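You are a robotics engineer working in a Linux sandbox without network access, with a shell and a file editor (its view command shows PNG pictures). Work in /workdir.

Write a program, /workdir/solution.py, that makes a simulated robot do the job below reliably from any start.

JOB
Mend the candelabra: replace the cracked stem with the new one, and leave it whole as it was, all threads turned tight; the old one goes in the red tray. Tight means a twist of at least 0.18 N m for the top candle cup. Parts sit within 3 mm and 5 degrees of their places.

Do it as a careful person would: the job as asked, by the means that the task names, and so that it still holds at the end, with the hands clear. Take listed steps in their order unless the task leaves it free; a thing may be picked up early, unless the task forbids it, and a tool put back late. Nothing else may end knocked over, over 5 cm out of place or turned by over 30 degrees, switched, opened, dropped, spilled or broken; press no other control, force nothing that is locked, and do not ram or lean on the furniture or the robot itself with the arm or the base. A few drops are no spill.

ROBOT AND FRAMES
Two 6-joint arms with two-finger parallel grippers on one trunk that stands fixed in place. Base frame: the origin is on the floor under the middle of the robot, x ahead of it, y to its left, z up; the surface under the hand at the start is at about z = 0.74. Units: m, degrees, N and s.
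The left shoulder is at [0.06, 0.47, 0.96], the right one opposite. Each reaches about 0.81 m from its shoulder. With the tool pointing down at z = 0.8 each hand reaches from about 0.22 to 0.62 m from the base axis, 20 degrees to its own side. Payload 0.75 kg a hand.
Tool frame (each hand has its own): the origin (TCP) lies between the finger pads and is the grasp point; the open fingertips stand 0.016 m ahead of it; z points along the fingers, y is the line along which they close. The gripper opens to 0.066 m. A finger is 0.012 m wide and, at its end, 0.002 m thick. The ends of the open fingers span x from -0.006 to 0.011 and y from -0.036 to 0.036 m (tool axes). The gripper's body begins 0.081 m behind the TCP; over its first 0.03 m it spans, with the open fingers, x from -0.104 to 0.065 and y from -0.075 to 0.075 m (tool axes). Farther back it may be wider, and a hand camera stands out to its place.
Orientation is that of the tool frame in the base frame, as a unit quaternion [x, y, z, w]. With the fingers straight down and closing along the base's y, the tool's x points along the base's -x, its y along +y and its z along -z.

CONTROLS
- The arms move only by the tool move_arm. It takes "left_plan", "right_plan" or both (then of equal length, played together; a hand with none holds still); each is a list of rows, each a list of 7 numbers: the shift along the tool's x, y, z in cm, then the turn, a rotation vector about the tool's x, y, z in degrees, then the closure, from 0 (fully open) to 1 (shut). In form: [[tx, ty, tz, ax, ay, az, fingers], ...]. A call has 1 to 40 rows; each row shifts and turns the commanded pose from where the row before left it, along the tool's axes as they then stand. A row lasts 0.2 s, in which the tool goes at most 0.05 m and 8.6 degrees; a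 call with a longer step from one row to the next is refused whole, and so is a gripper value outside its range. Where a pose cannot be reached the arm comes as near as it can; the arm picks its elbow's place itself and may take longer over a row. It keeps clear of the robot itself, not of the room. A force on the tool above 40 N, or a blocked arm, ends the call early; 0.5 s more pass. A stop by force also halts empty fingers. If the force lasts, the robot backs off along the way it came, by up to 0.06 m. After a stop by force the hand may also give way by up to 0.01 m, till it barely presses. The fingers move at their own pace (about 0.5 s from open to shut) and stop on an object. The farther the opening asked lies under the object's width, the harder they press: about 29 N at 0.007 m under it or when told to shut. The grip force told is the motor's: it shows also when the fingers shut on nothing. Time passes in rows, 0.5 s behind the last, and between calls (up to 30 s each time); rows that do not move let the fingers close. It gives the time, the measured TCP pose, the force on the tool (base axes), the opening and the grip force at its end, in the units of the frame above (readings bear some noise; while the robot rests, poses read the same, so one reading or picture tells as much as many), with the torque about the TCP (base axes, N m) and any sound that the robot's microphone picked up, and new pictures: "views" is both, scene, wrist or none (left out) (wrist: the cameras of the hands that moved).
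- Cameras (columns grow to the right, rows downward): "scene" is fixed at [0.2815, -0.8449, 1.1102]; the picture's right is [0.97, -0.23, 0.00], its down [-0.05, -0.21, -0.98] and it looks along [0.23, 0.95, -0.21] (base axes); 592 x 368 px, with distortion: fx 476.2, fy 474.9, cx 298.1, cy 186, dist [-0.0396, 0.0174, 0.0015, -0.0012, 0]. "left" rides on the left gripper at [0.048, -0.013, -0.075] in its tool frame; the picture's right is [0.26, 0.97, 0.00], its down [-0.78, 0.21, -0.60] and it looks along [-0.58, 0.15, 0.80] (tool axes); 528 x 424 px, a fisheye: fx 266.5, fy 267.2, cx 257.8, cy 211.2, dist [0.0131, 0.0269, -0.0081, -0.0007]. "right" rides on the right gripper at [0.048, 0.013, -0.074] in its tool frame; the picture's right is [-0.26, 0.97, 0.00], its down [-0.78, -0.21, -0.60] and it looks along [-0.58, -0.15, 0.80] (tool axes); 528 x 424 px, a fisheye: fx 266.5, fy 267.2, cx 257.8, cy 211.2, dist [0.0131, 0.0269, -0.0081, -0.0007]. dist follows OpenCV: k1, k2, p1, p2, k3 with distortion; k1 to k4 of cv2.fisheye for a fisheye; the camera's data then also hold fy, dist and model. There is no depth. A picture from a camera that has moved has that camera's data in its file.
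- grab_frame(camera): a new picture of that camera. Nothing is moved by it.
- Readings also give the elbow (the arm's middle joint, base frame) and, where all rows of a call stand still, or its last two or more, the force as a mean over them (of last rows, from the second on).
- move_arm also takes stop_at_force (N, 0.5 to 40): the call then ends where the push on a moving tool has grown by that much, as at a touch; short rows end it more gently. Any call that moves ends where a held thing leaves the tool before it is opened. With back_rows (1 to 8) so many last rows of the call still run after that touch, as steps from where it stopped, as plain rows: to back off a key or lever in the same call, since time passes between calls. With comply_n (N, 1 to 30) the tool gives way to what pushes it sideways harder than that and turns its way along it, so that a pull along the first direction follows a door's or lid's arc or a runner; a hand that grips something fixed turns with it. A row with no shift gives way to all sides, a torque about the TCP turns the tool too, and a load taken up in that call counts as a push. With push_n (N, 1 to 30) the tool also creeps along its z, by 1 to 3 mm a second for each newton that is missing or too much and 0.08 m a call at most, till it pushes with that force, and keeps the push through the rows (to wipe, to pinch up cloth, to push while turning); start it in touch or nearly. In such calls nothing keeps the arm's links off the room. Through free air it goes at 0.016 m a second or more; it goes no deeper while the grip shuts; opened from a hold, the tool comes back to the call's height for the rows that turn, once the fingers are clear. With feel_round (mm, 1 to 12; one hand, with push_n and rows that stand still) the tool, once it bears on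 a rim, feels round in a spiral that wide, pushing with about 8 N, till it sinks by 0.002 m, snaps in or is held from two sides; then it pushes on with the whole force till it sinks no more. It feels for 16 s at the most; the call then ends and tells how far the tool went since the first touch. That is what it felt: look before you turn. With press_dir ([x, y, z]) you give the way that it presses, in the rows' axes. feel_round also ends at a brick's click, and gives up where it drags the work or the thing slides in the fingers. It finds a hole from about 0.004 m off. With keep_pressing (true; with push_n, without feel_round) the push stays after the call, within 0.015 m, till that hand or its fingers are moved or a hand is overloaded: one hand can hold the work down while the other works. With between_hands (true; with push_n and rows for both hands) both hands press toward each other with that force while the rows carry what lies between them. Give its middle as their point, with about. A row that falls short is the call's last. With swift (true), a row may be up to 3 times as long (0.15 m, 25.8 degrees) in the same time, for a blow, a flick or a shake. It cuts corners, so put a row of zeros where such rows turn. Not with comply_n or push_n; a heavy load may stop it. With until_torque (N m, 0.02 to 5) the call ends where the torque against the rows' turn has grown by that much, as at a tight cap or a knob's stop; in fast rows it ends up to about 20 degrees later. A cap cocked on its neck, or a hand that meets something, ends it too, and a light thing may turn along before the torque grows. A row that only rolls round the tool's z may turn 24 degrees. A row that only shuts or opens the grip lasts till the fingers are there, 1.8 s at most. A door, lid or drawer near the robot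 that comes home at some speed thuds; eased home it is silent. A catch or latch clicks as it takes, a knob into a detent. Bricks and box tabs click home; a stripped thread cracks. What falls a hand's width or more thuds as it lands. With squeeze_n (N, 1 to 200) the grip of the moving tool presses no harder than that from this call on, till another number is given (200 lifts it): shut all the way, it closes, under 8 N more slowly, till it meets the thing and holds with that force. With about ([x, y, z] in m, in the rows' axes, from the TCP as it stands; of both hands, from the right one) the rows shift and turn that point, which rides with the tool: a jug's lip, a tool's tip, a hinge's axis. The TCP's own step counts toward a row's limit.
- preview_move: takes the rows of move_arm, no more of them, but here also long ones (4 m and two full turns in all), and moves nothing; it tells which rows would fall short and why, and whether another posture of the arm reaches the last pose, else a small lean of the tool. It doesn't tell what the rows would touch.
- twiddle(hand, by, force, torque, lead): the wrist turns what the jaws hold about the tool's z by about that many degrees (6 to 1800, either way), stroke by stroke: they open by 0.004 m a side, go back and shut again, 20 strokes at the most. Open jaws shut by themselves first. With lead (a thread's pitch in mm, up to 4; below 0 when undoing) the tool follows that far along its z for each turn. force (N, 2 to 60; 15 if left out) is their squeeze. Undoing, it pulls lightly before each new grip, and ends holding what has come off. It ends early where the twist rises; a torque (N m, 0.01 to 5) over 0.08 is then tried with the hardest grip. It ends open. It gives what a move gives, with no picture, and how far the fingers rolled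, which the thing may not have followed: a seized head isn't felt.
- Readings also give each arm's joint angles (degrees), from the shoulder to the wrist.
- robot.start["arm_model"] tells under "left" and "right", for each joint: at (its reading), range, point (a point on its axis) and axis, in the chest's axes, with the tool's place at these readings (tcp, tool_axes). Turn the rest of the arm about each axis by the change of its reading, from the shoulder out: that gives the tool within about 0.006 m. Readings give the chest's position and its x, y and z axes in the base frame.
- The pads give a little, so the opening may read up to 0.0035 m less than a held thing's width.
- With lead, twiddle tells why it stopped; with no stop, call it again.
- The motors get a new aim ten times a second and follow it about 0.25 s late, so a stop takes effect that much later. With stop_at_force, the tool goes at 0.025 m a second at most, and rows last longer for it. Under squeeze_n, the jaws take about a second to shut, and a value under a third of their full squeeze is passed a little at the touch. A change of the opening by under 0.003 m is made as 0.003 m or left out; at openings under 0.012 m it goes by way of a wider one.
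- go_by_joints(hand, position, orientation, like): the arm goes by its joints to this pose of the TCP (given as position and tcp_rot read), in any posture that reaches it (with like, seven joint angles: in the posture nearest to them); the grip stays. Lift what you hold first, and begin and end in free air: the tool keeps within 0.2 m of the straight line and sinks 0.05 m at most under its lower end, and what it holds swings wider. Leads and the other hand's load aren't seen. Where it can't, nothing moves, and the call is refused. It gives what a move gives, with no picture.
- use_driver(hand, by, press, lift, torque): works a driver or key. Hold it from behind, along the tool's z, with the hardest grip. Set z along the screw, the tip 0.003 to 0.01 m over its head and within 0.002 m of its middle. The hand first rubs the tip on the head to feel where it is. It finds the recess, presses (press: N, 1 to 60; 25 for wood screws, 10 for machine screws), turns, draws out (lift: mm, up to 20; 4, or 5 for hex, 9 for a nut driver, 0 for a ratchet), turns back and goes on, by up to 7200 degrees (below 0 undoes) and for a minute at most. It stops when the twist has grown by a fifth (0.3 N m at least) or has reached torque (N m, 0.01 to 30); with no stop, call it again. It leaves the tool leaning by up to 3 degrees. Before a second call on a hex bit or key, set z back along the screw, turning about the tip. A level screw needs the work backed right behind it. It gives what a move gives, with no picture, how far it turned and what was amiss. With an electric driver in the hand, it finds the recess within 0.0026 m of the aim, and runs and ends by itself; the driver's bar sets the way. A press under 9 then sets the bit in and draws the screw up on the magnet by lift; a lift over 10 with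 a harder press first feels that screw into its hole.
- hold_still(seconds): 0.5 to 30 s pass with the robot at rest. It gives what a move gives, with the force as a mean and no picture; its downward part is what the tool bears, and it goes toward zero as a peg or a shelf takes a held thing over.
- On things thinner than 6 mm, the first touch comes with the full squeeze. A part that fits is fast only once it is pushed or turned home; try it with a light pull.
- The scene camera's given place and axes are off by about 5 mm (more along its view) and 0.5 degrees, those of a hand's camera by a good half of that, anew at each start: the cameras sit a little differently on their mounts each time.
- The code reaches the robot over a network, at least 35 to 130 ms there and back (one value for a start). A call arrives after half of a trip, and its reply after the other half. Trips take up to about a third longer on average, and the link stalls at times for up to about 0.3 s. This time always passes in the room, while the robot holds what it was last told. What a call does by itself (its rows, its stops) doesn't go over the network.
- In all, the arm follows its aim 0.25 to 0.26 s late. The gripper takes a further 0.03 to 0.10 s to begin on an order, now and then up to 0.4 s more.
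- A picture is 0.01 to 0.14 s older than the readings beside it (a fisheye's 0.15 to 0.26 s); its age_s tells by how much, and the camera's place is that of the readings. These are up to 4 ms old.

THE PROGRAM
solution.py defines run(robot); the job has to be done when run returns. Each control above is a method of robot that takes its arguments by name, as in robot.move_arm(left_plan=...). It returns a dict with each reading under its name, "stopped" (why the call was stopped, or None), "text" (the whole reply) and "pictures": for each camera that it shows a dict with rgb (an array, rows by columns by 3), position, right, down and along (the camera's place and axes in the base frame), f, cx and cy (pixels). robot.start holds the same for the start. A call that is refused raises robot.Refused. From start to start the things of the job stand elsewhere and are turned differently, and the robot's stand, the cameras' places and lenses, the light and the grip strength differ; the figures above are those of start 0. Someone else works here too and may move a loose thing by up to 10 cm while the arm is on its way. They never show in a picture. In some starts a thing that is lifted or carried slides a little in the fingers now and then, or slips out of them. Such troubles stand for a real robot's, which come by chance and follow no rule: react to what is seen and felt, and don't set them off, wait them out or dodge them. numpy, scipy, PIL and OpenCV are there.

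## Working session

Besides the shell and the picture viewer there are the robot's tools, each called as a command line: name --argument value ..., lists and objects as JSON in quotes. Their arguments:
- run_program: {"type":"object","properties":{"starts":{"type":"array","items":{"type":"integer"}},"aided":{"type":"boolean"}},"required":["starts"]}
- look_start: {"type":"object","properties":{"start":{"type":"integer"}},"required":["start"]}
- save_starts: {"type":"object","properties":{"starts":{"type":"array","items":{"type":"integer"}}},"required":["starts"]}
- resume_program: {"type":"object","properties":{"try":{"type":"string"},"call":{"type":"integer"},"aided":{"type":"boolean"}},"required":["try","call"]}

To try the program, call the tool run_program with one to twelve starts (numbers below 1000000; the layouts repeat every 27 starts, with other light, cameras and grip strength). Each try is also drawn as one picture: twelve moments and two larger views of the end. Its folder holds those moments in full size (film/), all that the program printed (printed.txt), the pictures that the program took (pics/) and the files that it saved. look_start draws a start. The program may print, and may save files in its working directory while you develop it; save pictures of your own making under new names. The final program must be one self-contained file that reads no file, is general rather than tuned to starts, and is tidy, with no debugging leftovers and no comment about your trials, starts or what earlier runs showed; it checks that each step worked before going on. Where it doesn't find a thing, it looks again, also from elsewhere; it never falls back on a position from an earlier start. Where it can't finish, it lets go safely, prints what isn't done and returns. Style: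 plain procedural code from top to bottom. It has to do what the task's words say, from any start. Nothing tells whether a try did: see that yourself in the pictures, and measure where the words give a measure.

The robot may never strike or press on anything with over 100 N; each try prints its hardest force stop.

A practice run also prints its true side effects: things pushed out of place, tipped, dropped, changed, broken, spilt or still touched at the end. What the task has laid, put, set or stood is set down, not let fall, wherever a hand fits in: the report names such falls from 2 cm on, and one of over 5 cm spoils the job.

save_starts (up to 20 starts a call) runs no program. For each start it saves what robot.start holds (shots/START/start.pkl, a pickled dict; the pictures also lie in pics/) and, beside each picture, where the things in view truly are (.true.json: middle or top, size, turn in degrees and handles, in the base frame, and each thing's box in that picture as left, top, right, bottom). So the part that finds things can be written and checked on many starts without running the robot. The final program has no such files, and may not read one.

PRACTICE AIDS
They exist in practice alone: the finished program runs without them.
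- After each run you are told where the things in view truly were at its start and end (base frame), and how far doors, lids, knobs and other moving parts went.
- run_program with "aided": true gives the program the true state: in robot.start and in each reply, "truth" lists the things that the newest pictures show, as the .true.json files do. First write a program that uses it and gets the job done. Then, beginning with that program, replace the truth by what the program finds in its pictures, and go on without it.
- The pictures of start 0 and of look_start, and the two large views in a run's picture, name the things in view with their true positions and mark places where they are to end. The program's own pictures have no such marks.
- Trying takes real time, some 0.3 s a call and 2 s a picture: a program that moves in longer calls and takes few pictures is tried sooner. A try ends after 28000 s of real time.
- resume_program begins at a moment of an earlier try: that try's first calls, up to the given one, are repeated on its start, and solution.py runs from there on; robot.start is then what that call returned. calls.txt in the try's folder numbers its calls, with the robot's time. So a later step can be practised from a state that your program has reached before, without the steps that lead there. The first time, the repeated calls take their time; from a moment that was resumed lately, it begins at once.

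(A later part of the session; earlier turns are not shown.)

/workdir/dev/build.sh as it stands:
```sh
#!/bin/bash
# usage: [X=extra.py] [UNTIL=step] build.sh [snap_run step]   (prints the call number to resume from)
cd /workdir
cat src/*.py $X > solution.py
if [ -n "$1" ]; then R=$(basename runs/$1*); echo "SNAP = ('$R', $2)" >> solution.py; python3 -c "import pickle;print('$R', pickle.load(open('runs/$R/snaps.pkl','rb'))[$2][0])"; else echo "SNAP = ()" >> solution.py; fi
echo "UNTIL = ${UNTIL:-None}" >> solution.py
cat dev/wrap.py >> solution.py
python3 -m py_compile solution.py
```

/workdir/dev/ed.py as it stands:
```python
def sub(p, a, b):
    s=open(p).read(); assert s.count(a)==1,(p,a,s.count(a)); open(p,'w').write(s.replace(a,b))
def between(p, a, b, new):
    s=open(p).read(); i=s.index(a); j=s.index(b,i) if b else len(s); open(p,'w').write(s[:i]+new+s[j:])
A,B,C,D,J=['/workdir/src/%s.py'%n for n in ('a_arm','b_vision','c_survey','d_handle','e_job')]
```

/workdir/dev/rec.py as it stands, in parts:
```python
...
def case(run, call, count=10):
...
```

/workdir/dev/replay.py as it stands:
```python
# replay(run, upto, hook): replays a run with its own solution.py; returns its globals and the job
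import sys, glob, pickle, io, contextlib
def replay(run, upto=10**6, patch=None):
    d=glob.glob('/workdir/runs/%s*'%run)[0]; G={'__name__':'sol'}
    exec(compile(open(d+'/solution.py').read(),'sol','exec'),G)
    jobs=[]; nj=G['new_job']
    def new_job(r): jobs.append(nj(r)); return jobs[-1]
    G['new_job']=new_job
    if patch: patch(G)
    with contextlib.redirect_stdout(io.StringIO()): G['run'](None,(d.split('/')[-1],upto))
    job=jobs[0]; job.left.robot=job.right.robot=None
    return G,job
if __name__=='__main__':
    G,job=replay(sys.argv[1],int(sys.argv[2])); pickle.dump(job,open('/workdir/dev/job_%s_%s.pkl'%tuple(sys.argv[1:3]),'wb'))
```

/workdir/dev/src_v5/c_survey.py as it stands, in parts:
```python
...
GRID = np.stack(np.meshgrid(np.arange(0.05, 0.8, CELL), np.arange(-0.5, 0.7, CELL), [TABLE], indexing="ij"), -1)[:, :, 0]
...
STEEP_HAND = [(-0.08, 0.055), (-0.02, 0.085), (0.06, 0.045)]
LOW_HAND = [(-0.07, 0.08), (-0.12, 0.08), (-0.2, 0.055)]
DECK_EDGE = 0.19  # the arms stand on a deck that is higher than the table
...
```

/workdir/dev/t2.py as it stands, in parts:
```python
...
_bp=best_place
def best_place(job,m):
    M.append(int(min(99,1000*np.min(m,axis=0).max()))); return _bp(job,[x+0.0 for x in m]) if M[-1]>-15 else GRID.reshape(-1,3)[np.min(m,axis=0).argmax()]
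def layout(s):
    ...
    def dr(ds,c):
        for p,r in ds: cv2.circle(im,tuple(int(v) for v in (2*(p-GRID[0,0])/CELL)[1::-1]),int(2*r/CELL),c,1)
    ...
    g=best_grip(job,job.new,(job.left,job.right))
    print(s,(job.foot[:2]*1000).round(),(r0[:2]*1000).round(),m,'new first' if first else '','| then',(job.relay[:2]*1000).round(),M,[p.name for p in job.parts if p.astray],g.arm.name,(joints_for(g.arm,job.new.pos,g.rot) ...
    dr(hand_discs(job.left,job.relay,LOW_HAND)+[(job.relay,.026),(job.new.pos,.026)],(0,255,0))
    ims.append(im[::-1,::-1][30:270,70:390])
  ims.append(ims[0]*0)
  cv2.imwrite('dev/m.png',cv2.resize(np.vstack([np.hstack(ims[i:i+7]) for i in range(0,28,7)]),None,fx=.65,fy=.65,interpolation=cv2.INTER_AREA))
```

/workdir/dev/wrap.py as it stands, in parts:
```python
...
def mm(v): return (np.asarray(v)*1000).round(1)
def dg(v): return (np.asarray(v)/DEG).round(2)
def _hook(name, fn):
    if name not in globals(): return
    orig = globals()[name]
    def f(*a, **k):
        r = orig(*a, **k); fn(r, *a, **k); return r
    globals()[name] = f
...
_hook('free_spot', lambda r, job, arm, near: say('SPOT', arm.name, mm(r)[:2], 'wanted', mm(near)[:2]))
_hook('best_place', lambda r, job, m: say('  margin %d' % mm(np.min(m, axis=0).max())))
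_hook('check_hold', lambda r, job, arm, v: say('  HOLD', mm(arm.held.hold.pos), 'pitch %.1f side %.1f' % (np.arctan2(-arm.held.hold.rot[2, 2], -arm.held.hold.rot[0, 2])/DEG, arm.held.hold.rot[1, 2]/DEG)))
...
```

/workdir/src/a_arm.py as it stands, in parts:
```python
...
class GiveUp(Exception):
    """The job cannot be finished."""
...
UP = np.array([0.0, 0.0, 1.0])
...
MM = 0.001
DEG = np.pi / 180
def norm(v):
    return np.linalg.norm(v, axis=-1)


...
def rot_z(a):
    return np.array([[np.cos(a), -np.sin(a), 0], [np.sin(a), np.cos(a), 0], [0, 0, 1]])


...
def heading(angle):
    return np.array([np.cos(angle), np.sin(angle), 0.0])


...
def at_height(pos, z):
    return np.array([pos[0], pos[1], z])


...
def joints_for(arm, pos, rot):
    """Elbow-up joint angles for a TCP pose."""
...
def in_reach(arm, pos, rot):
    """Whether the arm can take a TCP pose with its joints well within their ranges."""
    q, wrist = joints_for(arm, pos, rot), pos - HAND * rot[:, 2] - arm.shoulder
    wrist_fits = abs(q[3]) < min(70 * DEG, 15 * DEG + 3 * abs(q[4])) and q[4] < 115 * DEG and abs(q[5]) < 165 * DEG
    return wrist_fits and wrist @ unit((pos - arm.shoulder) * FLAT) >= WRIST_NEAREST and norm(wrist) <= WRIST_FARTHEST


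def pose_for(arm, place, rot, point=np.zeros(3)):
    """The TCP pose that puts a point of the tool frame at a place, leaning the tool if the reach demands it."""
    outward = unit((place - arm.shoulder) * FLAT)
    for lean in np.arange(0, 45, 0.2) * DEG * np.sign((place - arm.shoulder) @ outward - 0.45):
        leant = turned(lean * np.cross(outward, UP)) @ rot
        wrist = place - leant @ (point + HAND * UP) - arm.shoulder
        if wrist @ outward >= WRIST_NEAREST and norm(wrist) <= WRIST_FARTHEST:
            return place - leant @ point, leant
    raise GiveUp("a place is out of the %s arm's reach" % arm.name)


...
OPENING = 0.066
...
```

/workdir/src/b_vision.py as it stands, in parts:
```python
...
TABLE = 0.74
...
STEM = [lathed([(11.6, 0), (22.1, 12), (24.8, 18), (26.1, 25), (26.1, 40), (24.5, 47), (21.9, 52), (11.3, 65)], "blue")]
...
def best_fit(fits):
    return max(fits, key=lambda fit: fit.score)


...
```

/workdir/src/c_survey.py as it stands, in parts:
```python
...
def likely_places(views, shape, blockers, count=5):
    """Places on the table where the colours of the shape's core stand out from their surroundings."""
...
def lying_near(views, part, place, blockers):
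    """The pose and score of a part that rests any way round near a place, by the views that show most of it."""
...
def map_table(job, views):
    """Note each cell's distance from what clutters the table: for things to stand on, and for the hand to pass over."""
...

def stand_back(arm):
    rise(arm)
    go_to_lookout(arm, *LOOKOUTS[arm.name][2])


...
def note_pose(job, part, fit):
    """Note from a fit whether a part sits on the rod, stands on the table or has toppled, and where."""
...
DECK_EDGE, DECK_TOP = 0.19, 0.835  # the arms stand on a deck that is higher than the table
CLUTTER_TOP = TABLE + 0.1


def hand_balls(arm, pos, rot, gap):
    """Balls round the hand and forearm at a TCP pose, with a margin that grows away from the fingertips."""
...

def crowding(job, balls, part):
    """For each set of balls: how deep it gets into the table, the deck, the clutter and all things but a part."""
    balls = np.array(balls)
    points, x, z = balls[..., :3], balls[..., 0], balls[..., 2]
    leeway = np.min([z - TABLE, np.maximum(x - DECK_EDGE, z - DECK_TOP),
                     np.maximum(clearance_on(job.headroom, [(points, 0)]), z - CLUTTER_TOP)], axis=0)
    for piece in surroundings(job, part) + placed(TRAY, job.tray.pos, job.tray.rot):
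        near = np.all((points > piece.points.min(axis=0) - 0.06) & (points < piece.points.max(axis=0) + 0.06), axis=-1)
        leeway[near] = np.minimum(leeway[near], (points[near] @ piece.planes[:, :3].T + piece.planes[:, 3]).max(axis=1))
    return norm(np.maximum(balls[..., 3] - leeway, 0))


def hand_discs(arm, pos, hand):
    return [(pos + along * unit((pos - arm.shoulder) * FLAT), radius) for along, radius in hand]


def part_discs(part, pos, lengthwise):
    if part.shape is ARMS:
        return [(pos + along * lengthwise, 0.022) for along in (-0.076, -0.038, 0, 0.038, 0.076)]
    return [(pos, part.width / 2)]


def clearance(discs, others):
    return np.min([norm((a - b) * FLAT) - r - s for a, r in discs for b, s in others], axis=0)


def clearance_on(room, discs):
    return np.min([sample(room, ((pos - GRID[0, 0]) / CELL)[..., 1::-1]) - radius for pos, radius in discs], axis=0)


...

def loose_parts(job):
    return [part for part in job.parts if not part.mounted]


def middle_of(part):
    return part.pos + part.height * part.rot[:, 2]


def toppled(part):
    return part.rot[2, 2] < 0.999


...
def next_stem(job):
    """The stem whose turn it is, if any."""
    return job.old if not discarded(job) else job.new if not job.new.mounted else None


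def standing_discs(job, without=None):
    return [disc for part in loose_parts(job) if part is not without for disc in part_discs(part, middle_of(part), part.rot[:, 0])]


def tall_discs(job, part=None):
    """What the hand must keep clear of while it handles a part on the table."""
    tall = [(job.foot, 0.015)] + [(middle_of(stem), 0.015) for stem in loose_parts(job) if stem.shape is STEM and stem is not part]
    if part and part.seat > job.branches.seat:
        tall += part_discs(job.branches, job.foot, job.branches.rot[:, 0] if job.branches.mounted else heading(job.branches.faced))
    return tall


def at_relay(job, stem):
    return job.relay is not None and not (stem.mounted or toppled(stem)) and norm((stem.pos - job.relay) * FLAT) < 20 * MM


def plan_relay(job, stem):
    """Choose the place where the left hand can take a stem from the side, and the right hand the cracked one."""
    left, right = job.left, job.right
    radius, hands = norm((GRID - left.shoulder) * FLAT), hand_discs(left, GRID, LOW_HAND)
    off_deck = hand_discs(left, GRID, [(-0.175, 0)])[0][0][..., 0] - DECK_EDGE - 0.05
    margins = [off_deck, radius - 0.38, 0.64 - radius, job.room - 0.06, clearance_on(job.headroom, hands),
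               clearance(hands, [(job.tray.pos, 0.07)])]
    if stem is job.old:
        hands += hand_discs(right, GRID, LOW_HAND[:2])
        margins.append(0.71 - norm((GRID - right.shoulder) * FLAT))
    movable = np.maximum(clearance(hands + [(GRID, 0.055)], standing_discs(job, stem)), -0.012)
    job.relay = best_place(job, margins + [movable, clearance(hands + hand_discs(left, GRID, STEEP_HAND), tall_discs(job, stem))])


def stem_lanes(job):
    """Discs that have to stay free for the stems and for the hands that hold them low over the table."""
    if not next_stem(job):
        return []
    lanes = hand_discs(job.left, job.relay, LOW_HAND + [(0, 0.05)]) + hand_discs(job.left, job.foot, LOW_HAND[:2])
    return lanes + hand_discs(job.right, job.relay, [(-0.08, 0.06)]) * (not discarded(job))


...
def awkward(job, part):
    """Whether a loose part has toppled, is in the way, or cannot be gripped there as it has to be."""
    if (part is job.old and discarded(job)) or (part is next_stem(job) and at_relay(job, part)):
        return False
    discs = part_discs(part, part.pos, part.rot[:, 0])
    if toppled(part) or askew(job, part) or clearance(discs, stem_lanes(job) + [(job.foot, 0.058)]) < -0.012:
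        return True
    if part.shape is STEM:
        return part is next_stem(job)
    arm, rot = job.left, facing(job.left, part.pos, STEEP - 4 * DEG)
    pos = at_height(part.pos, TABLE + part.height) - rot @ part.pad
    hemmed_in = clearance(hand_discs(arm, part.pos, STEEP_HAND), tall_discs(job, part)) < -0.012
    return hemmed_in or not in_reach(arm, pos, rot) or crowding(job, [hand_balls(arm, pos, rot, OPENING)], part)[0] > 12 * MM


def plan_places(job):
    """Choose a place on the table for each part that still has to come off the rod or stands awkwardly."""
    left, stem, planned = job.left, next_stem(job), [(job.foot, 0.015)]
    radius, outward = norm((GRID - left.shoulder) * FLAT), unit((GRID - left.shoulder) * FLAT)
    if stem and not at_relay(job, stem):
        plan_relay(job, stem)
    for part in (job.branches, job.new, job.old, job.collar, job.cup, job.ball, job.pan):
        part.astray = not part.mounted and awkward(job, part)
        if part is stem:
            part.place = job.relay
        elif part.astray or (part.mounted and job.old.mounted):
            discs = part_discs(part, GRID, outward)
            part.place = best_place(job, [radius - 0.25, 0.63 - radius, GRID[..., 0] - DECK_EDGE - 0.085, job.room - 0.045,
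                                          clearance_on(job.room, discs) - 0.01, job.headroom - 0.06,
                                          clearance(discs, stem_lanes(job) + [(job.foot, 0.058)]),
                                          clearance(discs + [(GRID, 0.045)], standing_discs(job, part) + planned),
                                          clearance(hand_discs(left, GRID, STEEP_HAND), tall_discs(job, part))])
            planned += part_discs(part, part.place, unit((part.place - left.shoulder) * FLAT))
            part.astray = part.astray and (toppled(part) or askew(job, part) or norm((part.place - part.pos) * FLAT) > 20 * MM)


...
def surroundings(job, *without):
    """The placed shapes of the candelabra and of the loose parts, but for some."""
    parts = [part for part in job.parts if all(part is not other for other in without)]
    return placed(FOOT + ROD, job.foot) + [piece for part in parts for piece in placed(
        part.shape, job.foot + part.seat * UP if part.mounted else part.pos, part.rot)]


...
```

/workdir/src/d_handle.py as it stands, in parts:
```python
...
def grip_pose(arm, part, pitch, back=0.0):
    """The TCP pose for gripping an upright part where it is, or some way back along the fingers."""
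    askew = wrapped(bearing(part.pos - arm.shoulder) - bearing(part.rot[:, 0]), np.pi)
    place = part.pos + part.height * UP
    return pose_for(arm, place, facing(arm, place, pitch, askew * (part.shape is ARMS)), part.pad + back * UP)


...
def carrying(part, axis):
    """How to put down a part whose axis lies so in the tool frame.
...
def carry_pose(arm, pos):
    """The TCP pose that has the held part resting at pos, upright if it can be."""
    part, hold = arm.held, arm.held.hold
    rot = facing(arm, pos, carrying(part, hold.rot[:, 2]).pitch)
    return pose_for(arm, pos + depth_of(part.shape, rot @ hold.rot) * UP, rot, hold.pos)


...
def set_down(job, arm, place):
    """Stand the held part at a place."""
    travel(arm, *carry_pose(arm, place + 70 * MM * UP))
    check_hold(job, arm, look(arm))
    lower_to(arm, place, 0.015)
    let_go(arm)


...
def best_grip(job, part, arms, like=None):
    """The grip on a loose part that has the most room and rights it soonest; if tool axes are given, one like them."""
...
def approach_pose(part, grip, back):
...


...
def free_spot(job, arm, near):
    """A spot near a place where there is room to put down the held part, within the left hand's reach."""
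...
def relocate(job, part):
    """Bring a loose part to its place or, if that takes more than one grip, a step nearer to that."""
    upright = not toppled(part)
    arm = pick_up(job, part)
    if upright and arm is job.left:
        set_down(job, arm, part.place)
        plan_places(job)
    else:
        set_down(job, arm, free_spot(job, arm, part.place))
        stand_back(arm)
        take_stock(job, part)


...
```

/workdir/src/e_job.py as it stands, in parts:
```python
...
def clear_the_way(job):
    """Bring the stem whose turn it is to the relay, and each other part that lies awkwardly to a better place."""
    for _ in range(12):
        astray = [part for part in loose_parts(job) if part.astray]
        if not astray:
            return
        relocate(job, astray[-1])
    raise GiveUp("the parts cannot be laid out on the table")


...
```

```bash
cd /workdir && cat > /tmp/e3.py <<'EOF'
exec(open('dev/ed.py').read())
sub(A, '''    for lean in np.arange(0, 45, 0.2) * DEG * np.sign((place - arm.shoulder) @ outward - 0.45):
''', '''    for lean in sorted(np.linspace(-60, 60, 601) * DEG, key=abs):
''')
between(C, 'def tall_discs', 'def at_relay', '''def candelabra_discs(job, part):
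    """The rod and, for a part that goes on above it, the arm piece."""
    if part.seat <= job.branches.seat:
        return [(job.foot, 0.015)]
    return part_discs(job.branches, job.foot, job.branches.rot[:, 0] if job.branches.mounted else heading(job.branches.faced))


def tall_discs(job, part):
    """What the hand must keep clear of while it handles a part on the table."""
    stems = [middle_of(stem) for stem in loose_parts(job) if stem.shape is STEM and stem is not part]
    return candelabra_discs(job, part) + [(pos, 0.015) for pos in stems + [job.tray.pos]]


''')
between(C, '''    hemmed_in = clearance(''', 'def plan_places', '''    if clearance(hand_discs(arm, part.pos, STEEP_HAND), candelabra_discs(job, part)) < -0.012 or not in_reach(arm, pos, rot):
        return True
    its_turn = not next_stem(job) and part is loose_parts(job)[1]
    return its_turn and crowding(job, [hand_balls(arm, pos, rot, OPENING)], part)[0] > 12 * MM


''')
sub(J, '''    for _ in range(12):
        astray =''', '''    for _ in range(12):
        plan_places(job)
        astray =''')
sub(J, '''    stand_back(arm)
    plan_places(job)
''', '''    stand_back(arm)
''')
sub(D, '''        set_down(job, arm, part.place)
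        plan_places(job)
''', '''        set_down(job, arm, part.place)
''')
T='/workdir/dev/t2.py'
sub(T, '''    dr(hand_discs(job.left,job.relay,LOW_HAND)+[(job.relay,.026),(job.new.pos,.026)],(0,255,0))
''', '''    dr(hand_discs(job.left,job.relay,LOW_HAND)+[(job.relay,.026),(job.new.pos,.026)],(0,255,0))
    job.new.pos=job.relay; out=[]
    for p in job.parts[1:]:
        plan_places(job); out+=[q.name for q in job.parts if q.astray]+[int(crowding(job,[hand_balls(job.left,*grip_pose(job.left,p,p.pitch),OPENING)],p)[0]/MM)]; p.mounted=True
        if p is job.branches: p.rot=rot_z(p.faced)
    print('      ',out)
''')
sub(T, "'%.1f'%(crowding(job,[g.balls],job.new)[0]/MM))", "'%.1f'%(crowding(job,[g.balls],job.new)[0]/MM),end='')")
EOF
python3 /tmp/e3.py && python3 dev/t2.py
```

```text
0 [399. 207.] [370.  40.] [29, 28, 39, 19, 8, 5]  | then [370.  40.] [29] ['new stem'] left [ 23.  25. -53.] 0.0       [0, 0, 1, 0, 5, 0]
1 [434.  86.] [345. -75.] [23, 24, 22, 11, -2, -2]  | then [345. -75.] [23] ['new stem'] left [ 23.  33. -62.] 0.0       [0, 0, 0, 0, 0, 0]
2 [449.  38.] [350. -70.] [26, 34, 54, 34, 18, 14]  | then [350. -70.] [26] ['new stem'] left [ 21.  23. -46.] 0.0       [0, 0, 0, 0, 'drip pan', 20, 0]
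3 [462.  57.] [345. -25.] [17, 28, 25, 22, 5, 4]  | then [345. -25.] [17] ['new stem'] left [ 2. 20. -4.] 0.0       [0, 9, 0, 0, 0, 0]
4 [440. 162.] [365.  40.] [25, 40, 58, 36, 25, 19]  | then [365.  40.] [25] ['new stem'] left [-1. 26.  2.] 0.0       [0, 0, 0, 4, 'drip pan', 11, 0]
5 [529. 154.] [400.  90.] [49, 19, 32, 35, 15, 5]  | then [390.  80.] [30] ['new stem'] left [ 20.  36. -56.] 0.0       [0, 0, 0, 'ball', 13, 0, 'candle cup', 9]
6 [449.  90.] [390. -40.] [38, 12, 14, 11, 0, -4]  | then [405. -35.] [12] ['new stem'] left [ 53.  18. -81.] 0.0       [0, 0, 'arm piece', 7, 8, 0, 0]
7 [475. 167.] [375.  60.] [28, 10, 24, 17, 12, 4]  | then [370.  55.] [25] ['new stem'] left [ 21.  21. -43.] 0.0       [0, 0, 'arm piece', 19, 0, 0, 0]
8 [408.  72.] [335. -85.] [17, 45, 55, 44, 22, 14]  | then [335. -85.] [17] ['new stem'] left [ 24.  29. -60.] 0.0       [0, 0, 0, 8, 0, 0]
9 [493. 131.] [370.  55.] [26, 35, 23, 14, 14, 0]  | then [360.  75.] [14] ['new stem'] left [-6. 19. 11.] 0.0       [0, 8, 0, 0, 0, 'candle cup', 14]
10 [420.  86.] [355. -45.] [30, 67, 77, 62, 48, 29]  | then [355. -45.] [30] ['new stem'] left [ 19.  29. -45.] 0.0       [0, 0, 0, 0, 0, 0]
11 [398.  98.] [350. -70.] [26, 25, 30, 10, 10, 2]  | then [350. -70.] [26] ['new stem'] left [-4. 18.  7.] 0.0       [0, 0, 2, 'ball', 19, 'drip pan', 25, 0]
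12 [364.  82.] [330. -95.] [13, 54, 62, 54, 35, 30]  | then [330. -95.] [13] ['new stem'] left [ 24.  26. -56.] 0.0       [0, 0, 0, 0, 0, 0]
13 [378.  -8.] [ 315. -115.] [2, 52, 59, 46, 46, 20]  | then [ 315. -115.] [4] ['new stem'] left [ 22.  23. -46.] 0.0       [2, 0, 0, 0, 'drip pan', 9, 0]
14 [336.  81.] [520.  55.] [12, 24, 36, 18, 4, 4]  | then [520.  65.] [17] ['new stem'] left [ 62.   7. -74.] 0.0       [0, 0, 0, 0, 'drip pan', 20, 0]
15 [446.  56.] [360. -60.] [29, 29, 48, 35, 19, 13]  | then [360. -60.] [29] ['new stem'] left [-9. 17. 16.] 0.0       [0, 0, 0, 'ball', 12, 0, 0]
16 [366. 132.] [340. -80.] [20, 63, 69, 51, 51, 43]  | then [340. -80.] [20] ['new stem'] left [ 19.  21. -38.] 0.0       [0, 0, 0, 0, 0, 0]
17 [375. 349.] [390. 130.] [63, 41, 48, 44, 39, 14]  | then [385. 125.] [26] ['new stem'] left [ 21.  25. -48.] 0.0       [0, 0, 0, 0, 0, 0]
18 [458.  89.] [345.  25.] [10, 16, 34, 12, 10, 4]  | then [345.  25.] [10] ['new stem'] left [ 14.  14. -24.] 0.0       [0, 0, 0, 'ball', 19, 5, 'candle cup', 14]
19 [482. 105.] [355.  60.] [12, 39, 25, 17, 13, 0]  | then [355.  60.] [12] ['new stem'] left [ 24.  28. -58.] 0.0       [0, 0, 0, 0, 0, 0]
20 [360.  86.] [320. -60.] [2, 40, 39, 14, 11, 4]  | then [320. -60.] [2] ['new stem'] left [ 21.  25. -46.] 0.0       [5, 0, 0, 0, 'drip pan', 25, 'candle cup', 13]
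21 [419. 159.] [365.  25.] [26, 11, 19, 18, 14, 0]  | then [360.  20.] [22] ['new stem'] left [-8. 12. 13.] 0.0       [0, 0, 0, 'ball', 17, 5, 'candle cup', 13]
22 [476.  89.] [355.  10.] [20, 25, 32, 34, 14, 7]  | then [355.  10.] [20] ['new stem'] left [-9. 15. 16.] 0.0       [0, 0, 7, 'ball', 17, 0, 0]
23 [462. 172.] [375.  55.] [27, 21, 24, 15, 8, -6]  | then [370.  55.] [25] ['new stem'] left [ 24.  28. -57.] 0.0       [0, 0, 7, 0, 0, 0]
24 [377. 123.] [330.  10.] [1, 34, 22, 22, 17, 6]  | then [330.  10.] [1] ['new stem'] left [-10.  12.  16.] 0.0       [7, 0, 0, 'ball', 12, 0, 0]
25 [442. 111.] [335. -85.] [17, 55, 64, 39, 31, 3]  | then [335. -85.] [17] ['new stem'] left [ 21.  29. -50.] 0.0       [0, 0, 0, 0, 0, 0]
26 [432.  46.] [370. 155.] [7, 37, 35, 33, 14, 14]  | then [380. 170.] [12] ['new stem'] left [ 25.  28. -60.] 0.0       [0, 0, 0, 0, 0, 0]
```

```bash
cd /workdir && cat > /tmp/e4.py <<'EOF'
exec(open('dev/ed.py').read())
sub(C, '''def crowding(job, balls, part):
    """For each set of balls: how deep it gets into the table, the deck, the clutter and all things but a part."""''',
'''def crowding(job, balls, part, clutter=0.1):
    """For each set of balls: how deep it gets into the table, the deck, clutter of some height and all things but a part."""''')
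sub(C, 'z - CLUTTER_TOP)', 'z - TABLE - clutter)')
sub(C, 'CLUTTER_TOP = TABLE + 0.1\n', '')
sub(C, "OPENING)], part)[0] > 12 * MM", "OPENING)], part, 0.075)[0] > 12 * MM")
T='/workdir/dev/t2.py'
sub(T, "OPENING)],p)[0]/MM)]", "OPENING)],p,.075)[0]/MM)]")
EOF
python3 /tmp/e4.py && python3 dev/t2.py | sed 's/.*|//' | awk '{print NR-1, $0}' | sed 's/then.*       //'
```

```text
0  [0, 0, 0, 0, 5, 0]
1  [0, 0, 0, 0, 0, 0]
2  [0, 0, 0, 0, 7, 0]
3  [0, 0, 0, 0, 0, 0]
4  [0, 0, 0, 0, 5, 0]
5  [0, 0, 0, 0, 0, 0]
6  [0, 0, 0, 8, 0, 0]
7  [0, 0, 8, 0, 0, 0]
8  [0, 0, 0, 1, 0, 0]
9  [0, 8, 0, 0, 0, 4]
10  [0, 0, 0, 0, 0, 0]
11  [0, 0, 2, 9, 'drip pan', 15, 0]
12  [0, 0, 0, 0, 0, 0]
13  [2, 0, 0, 0, 0, 0]
14  [0, 0, 0, 0, 5, 0]
15  [0, 0, 0, 0, 0, 0]
16  [0, 0, 0, 0, 0, 0]
17  [0, 0, 0, 0, 0, 0]
18  [0, 0, 0, 9, 5, 4]
19  [0, 0, 0, 0, 0, 0]
20  [5, 0, 0, 0, 'drip pan', 15, 0]
21  [0, 0, 0, 4, 5, 0]
22  [0, 0, 0, 3, 0, 0]
23  [0, 0, 0, 0, 0, 0]
24  [7, 0, 0, 0, 0, 0]
25  [0, 0, 0, 0, 0, 0]
26  [0, 0, 0, 0, 0, 0]
```

```bash
cd /workdir && cat dev/t5.py | head -30; cat > dev/t6.py <<'EOF'
exec(open('/workdir/dev/rec.py').read())
import time
cases=[('031_start82',245,'old'),('031_start87',291,'new'),('031_start101',265,'new'),('031_start107',325,'new'),('031_start85',103,'cup'),('030_start77',338,'new')]
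for run,call,name in cases[int(sys.argv[1]):int(sys.argv[2])]:
    job,L,views,idx=case(run,call)
    job.views=views; part=getattr(job,name); t=time.time()
    if name=='new' and job.old.pos is None: job.old.pos=job.tray.pos
    try:
        fits=[lying_near(views,part,p,surroundings(job,part)) for p in [job.foot+part.seat*UP]*(name=='cup')+likely_places(views,part.shape,surroundings(job,part))[:1]]
        f=best_fit(fits); note_pose(job,part,f)
        print(run,name,mm(middle_of(part)),part.rot[:,2],'%.2f'%f.score,part.mounted)
        job.room=0; map_table(job,views); plan_places(job)
        print('  astray',[p.name for p in job.parts if p.astray],mm(job.relay))
        for k in range(3):
            t=time.time(); g=best_grip(job,part,(job.left,job.right)); after=carrying(part,part.rot[:,2]@g.rot)
            print('  grip',g.arm.name,g.rot[:,2],g.rot[:,1],dg(joints_for(g.arm,middle_of(part),g.rot)).round(),'eff %.1f crowd %.1f'%(g.effort/MM,crowding(job,[g.balls],part)[0]/MM),after,'%.1fs'%(time.time()-t))
            arm=g.arm; pos,rot=approach_pose(part,g,0); part.hold=Record(pos=(part.pos-pos)@rot,rot=rot.T@part.rot); arm.held=part
            t=time.time(); s=free_spot(job,arm,part.place); pos,rot=carry_pose(arm,s); arm.held=None
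            note_pose(job,part,Record(pos=pos+rot@part.hold.pos,rot=rot@part.hold.rot)); plan_places(job)
            print('  spot',mm(s),'place',mm(part.place),mm(part.pos),part.rot[:,2],part.astray,'%.1fs'%(time.time()-t))
            if not part.astray: break
    except GiveUp as e: print('GIVEUP',e)
EOF
(python3 dev/t6.py 0 3 > /tmp/a.txt 2>&1 &) ; python3 dev/t6.py 3 6 > /tmp/b.txt 2>&1; sleep 10; cat /tmp/a.txt /tmp/b.txt
```

```text
exec(open('/workdir/dev/rec.py').read())
import time
ims=[]
for run,call,name,key in [('031_start82',245,'old','cracked'),('031_start87',291,'new','new'),('031_start101',265,'new','new'),('031_start107',325,'new','new'),('031_start107',170,'pan','pan'),('031_start85',103,'cup','cup'),('031_start105',178,'branches','arm'),('031_start88',412,'pan','pan')][int(sys.argv[1]):int(sys.argv[2])]:
    job,L,views,idx=case(run,call); part=getattr(job,name); bl=surroundings(job,part)
    t=truth(L,idx[-1],key); print(run,t['name'],t['centre'],t['tilt'])
    t0=time.time(); fits=[]
    for place in [job.foot+part.seat*UP]+likely_places(views,part.shape,bl):
        f=lying_near(views,part,place,bl); fits.append(f)
        print('   ',mm(place),mm(f.pos),'tilt %.0f head %.0f sc %.2f'%(np.arccos(f.rot[2,2])/DEG,bearing(f.rot[:,2])/DEG,f.score),'%.0fs'%(time.time()-t0))
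    f=best_fit(fits); sh=placed(part.shape+part.marks,-part.height*UP)
    vs=sorted(views,key=lambda v:-len(outline(v,placed(sh,f.pos,f.rot),bl).points))[:2]
    ims+=[show(v,sh,f.pos,f.rot,run[9:],bl) for v in vs]
sheet(ims,6,0.35)
031_start82 old [394.7 -59.8 766.3] [-0.45  0.89  0.02] 0.72 False
  astray ['cracked stem'] [355. -35. 740.]
  grip right [ 0.41 -0.32 -0.85] [-0.87 -0.43 -0.25] [ 62.  54.  66. -33.  70. -37.] eff 5.4 crowd 0.0 namespace(pitch=np.float64(0.5064182054120863), tilt=np.float64(0.0), regrips=0) 0.1s
  spot [350. -35. 740.] place [355. -35. 740.] [350. -35. 740.] [0. 0. 1.] False 0.1s
031_start87 new [224.  258.2 767.4] [-0.38 -0.92  0.01] 0.69 False
  astray ['new stem'] [380. -45. 740.]
  grip left [-0.32  0.47 -0.82] [ 0.8  -0.33 -0.5 ] [-53.  33. 113.   1.  69.  63.] eff 4.5 crowd 29.5 namespace(pitch=np.float64(0.3839724354387525), tilt=np.float64(0.06308610107971269), regrips=0) 0.1s
  spot [395. -35. 740.] place [380. -45. 740.] [396.2 -36.7 740.7] [0. 0. 1.] False 0.2s
031_start101 new [641.1 281.4 768.6] [-0.05  1.    0.03] 0.72 False
  astray ['new stem'] [325. -90. 740.]
  grip left [ 0.43  0.49 -0.76] [0.86 0.03 0.5 ] [-30.  64.  49.  44.  65.  32.] eff 3.3 crowd 2.4 namespace(pitch=np.float64(0.4551858459008127), tilt=np.float64(0.0), regrips=0) 0.1s
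  spot [335. -65. 740.] place [325. -90. 740.] [335. -65. 739.] [0. 0. 1.] True 0.3s
  grip left [ 0.14 -0.27 -0.95] [0.89 0.46 0.  ] [-63.  52.  65.   0.  45.  -0.] eff 0.0 crowd 0.0 namespace(pitch=np.float64(1.2566370614359172), tilt=np.float64(0.0), regrips=0) 0.1s
  spot [320. -80. 740.] place [325. -90. 740.] [320. -80. 740.] [0. 0. 1.] False 0.2s
031_start107 new [487.9 280.8 768.4] [0.43 0.9  0.01] 0.79 False
  astray ['new stem'] [330. -65. 740.]
  grip left [ 0.2   0.42 -0.88] [ 0.9  -0.43  0.  ] [-35.  43.  88.  33.  59.  60.] eff 1.7 crowd 0.5 namespace(pitch=np.float64(0.47655910538021873), tilt=np.float64(0.0), regrips=0) 0.1s
  spot [335. -65. 740.] place [330. -65. 740.] [335. -65. 739.] [0. 0. 1.] False 0.2s
031_start85 cup [428.5 158.8 935. ] [-0.6  -0.24  0.76] 0.58 False
  astray ['candle cup'] [370.  35. 740.]
  grip left [ 0.57  0.23 -0.79] [-0.34  0.94  0.03] [-55.  22.  93.  42.  63. -93.] eff 1.2 crowd 0.0 namespace(pitch=np.float64(1.6057029118347832), tilt=np.float64(0.0011260605652325673), regrips=0) 0.1s
  spot [350. 400. 740.] place [345. 405. 740.] [350. 400. 740.] [0. 0. 1.] False 0.6s
030_start77 new [442.   21.1 765.7] [-0.325  0.945 -0.029] 0.70 False
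  astray ['new stem'] [380.  55. 740.]
  grip left [ 0.168 -0.439 -0.883] [-0.945 -0.326 -0.018] [ -46.   47.   79.  -22.   29. -138.] eff 2.9 crowd 0.0 namespace(pitch=np.float64(0.4600427449465814), tilt=np.float64(0.0), regrips=0) 0.1s
  spot [380.  55. 740.] place [380.  55. 740.] [380.  55. 740.] [0. 0. 1.] False 0.2s
```

```bash
cd /workdir && cat > /tmp/e5.py <<'EOF'
exec(open('dev/ed.py').read())
between(C, 'def best_place', 'def loose_parts', '''def best_place(job, part, margins):
    """Where a part stands, if that will do; else the cell with the widest margins, and among ample ones, one near the candelabra."""
    margin = np.min(margins, axis=0)
    if margin.max() < -0.015:
        raise GiveUp("there is no room on the table")
    if not part.mounted and not toppled(part) and margin.flat[norm(GRID - part.pos).argmin()] > -0.005:
        return at_height(part.pos, TABLE)
    return GRID.reshape(-1, 3)[(np.minimum(margin, 0.025) - 0.02 * norm(GRID - job.foot)).argmax()]


''')
sub(C, 'job.relay = best_place(job, margins + [movable, clearance(hands + hand_discs(left, GRID, STEEP_HAND), tall_discs(job, stem))])',
 '''tall = clearance(hands + hand_discs(left, GRID, STEEP_HAND), tall_discs(job, stem))
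    job.relay = best_place(job, stem, margins + [movable, tall])''')
between(C, '            part.place = best_place(job, [radius', '            planned += ', '''            part.place = best_place(job, part, [
                radius - 0.25, 0.63 - radius, GRID[..., 0] - DECK_EDGE - 0.085,
                job.room - 0.045, clearance_on(job.room, discs) - 0.01, job.headroom - 0.06,
                clearance(discs, stem_lanes(job) + [(job.foot, 0.058)]),
                clearance(discs + [(GRID, 0.045)], standing_discs(job, part) + planned),
                clearance(hand_discs(left, GRID, STEEP_HAND), tall_discs(job, part))])
''')
sub('/workdir/dev/wrap.py', "_hook('best_place', lambda r, job, m:", "_hook('best_place', lambda r, job, p, m:")
T='/workdir/dev/t2.py'
sub(T,'def best_place(job,m):','def best_place(job,p,m):'); sub(T,'_bp(job,[','_bp(job,p,[')
EOF
python3 /tmp/e5.py && python3 dev/t2.py | sed 's/.*|//' | awk '{print NR-1, $0}' | grep -v "\['new stem'\] left.*\[[0-9, ]*\]$"; cp -r src dev/src_v6; dev/build.sh
```

```text
16  then [516. 440.] [20] [] left [ 19.  21. -38.] 0.0       [0, 0, 0, 0, 0, 0]
```

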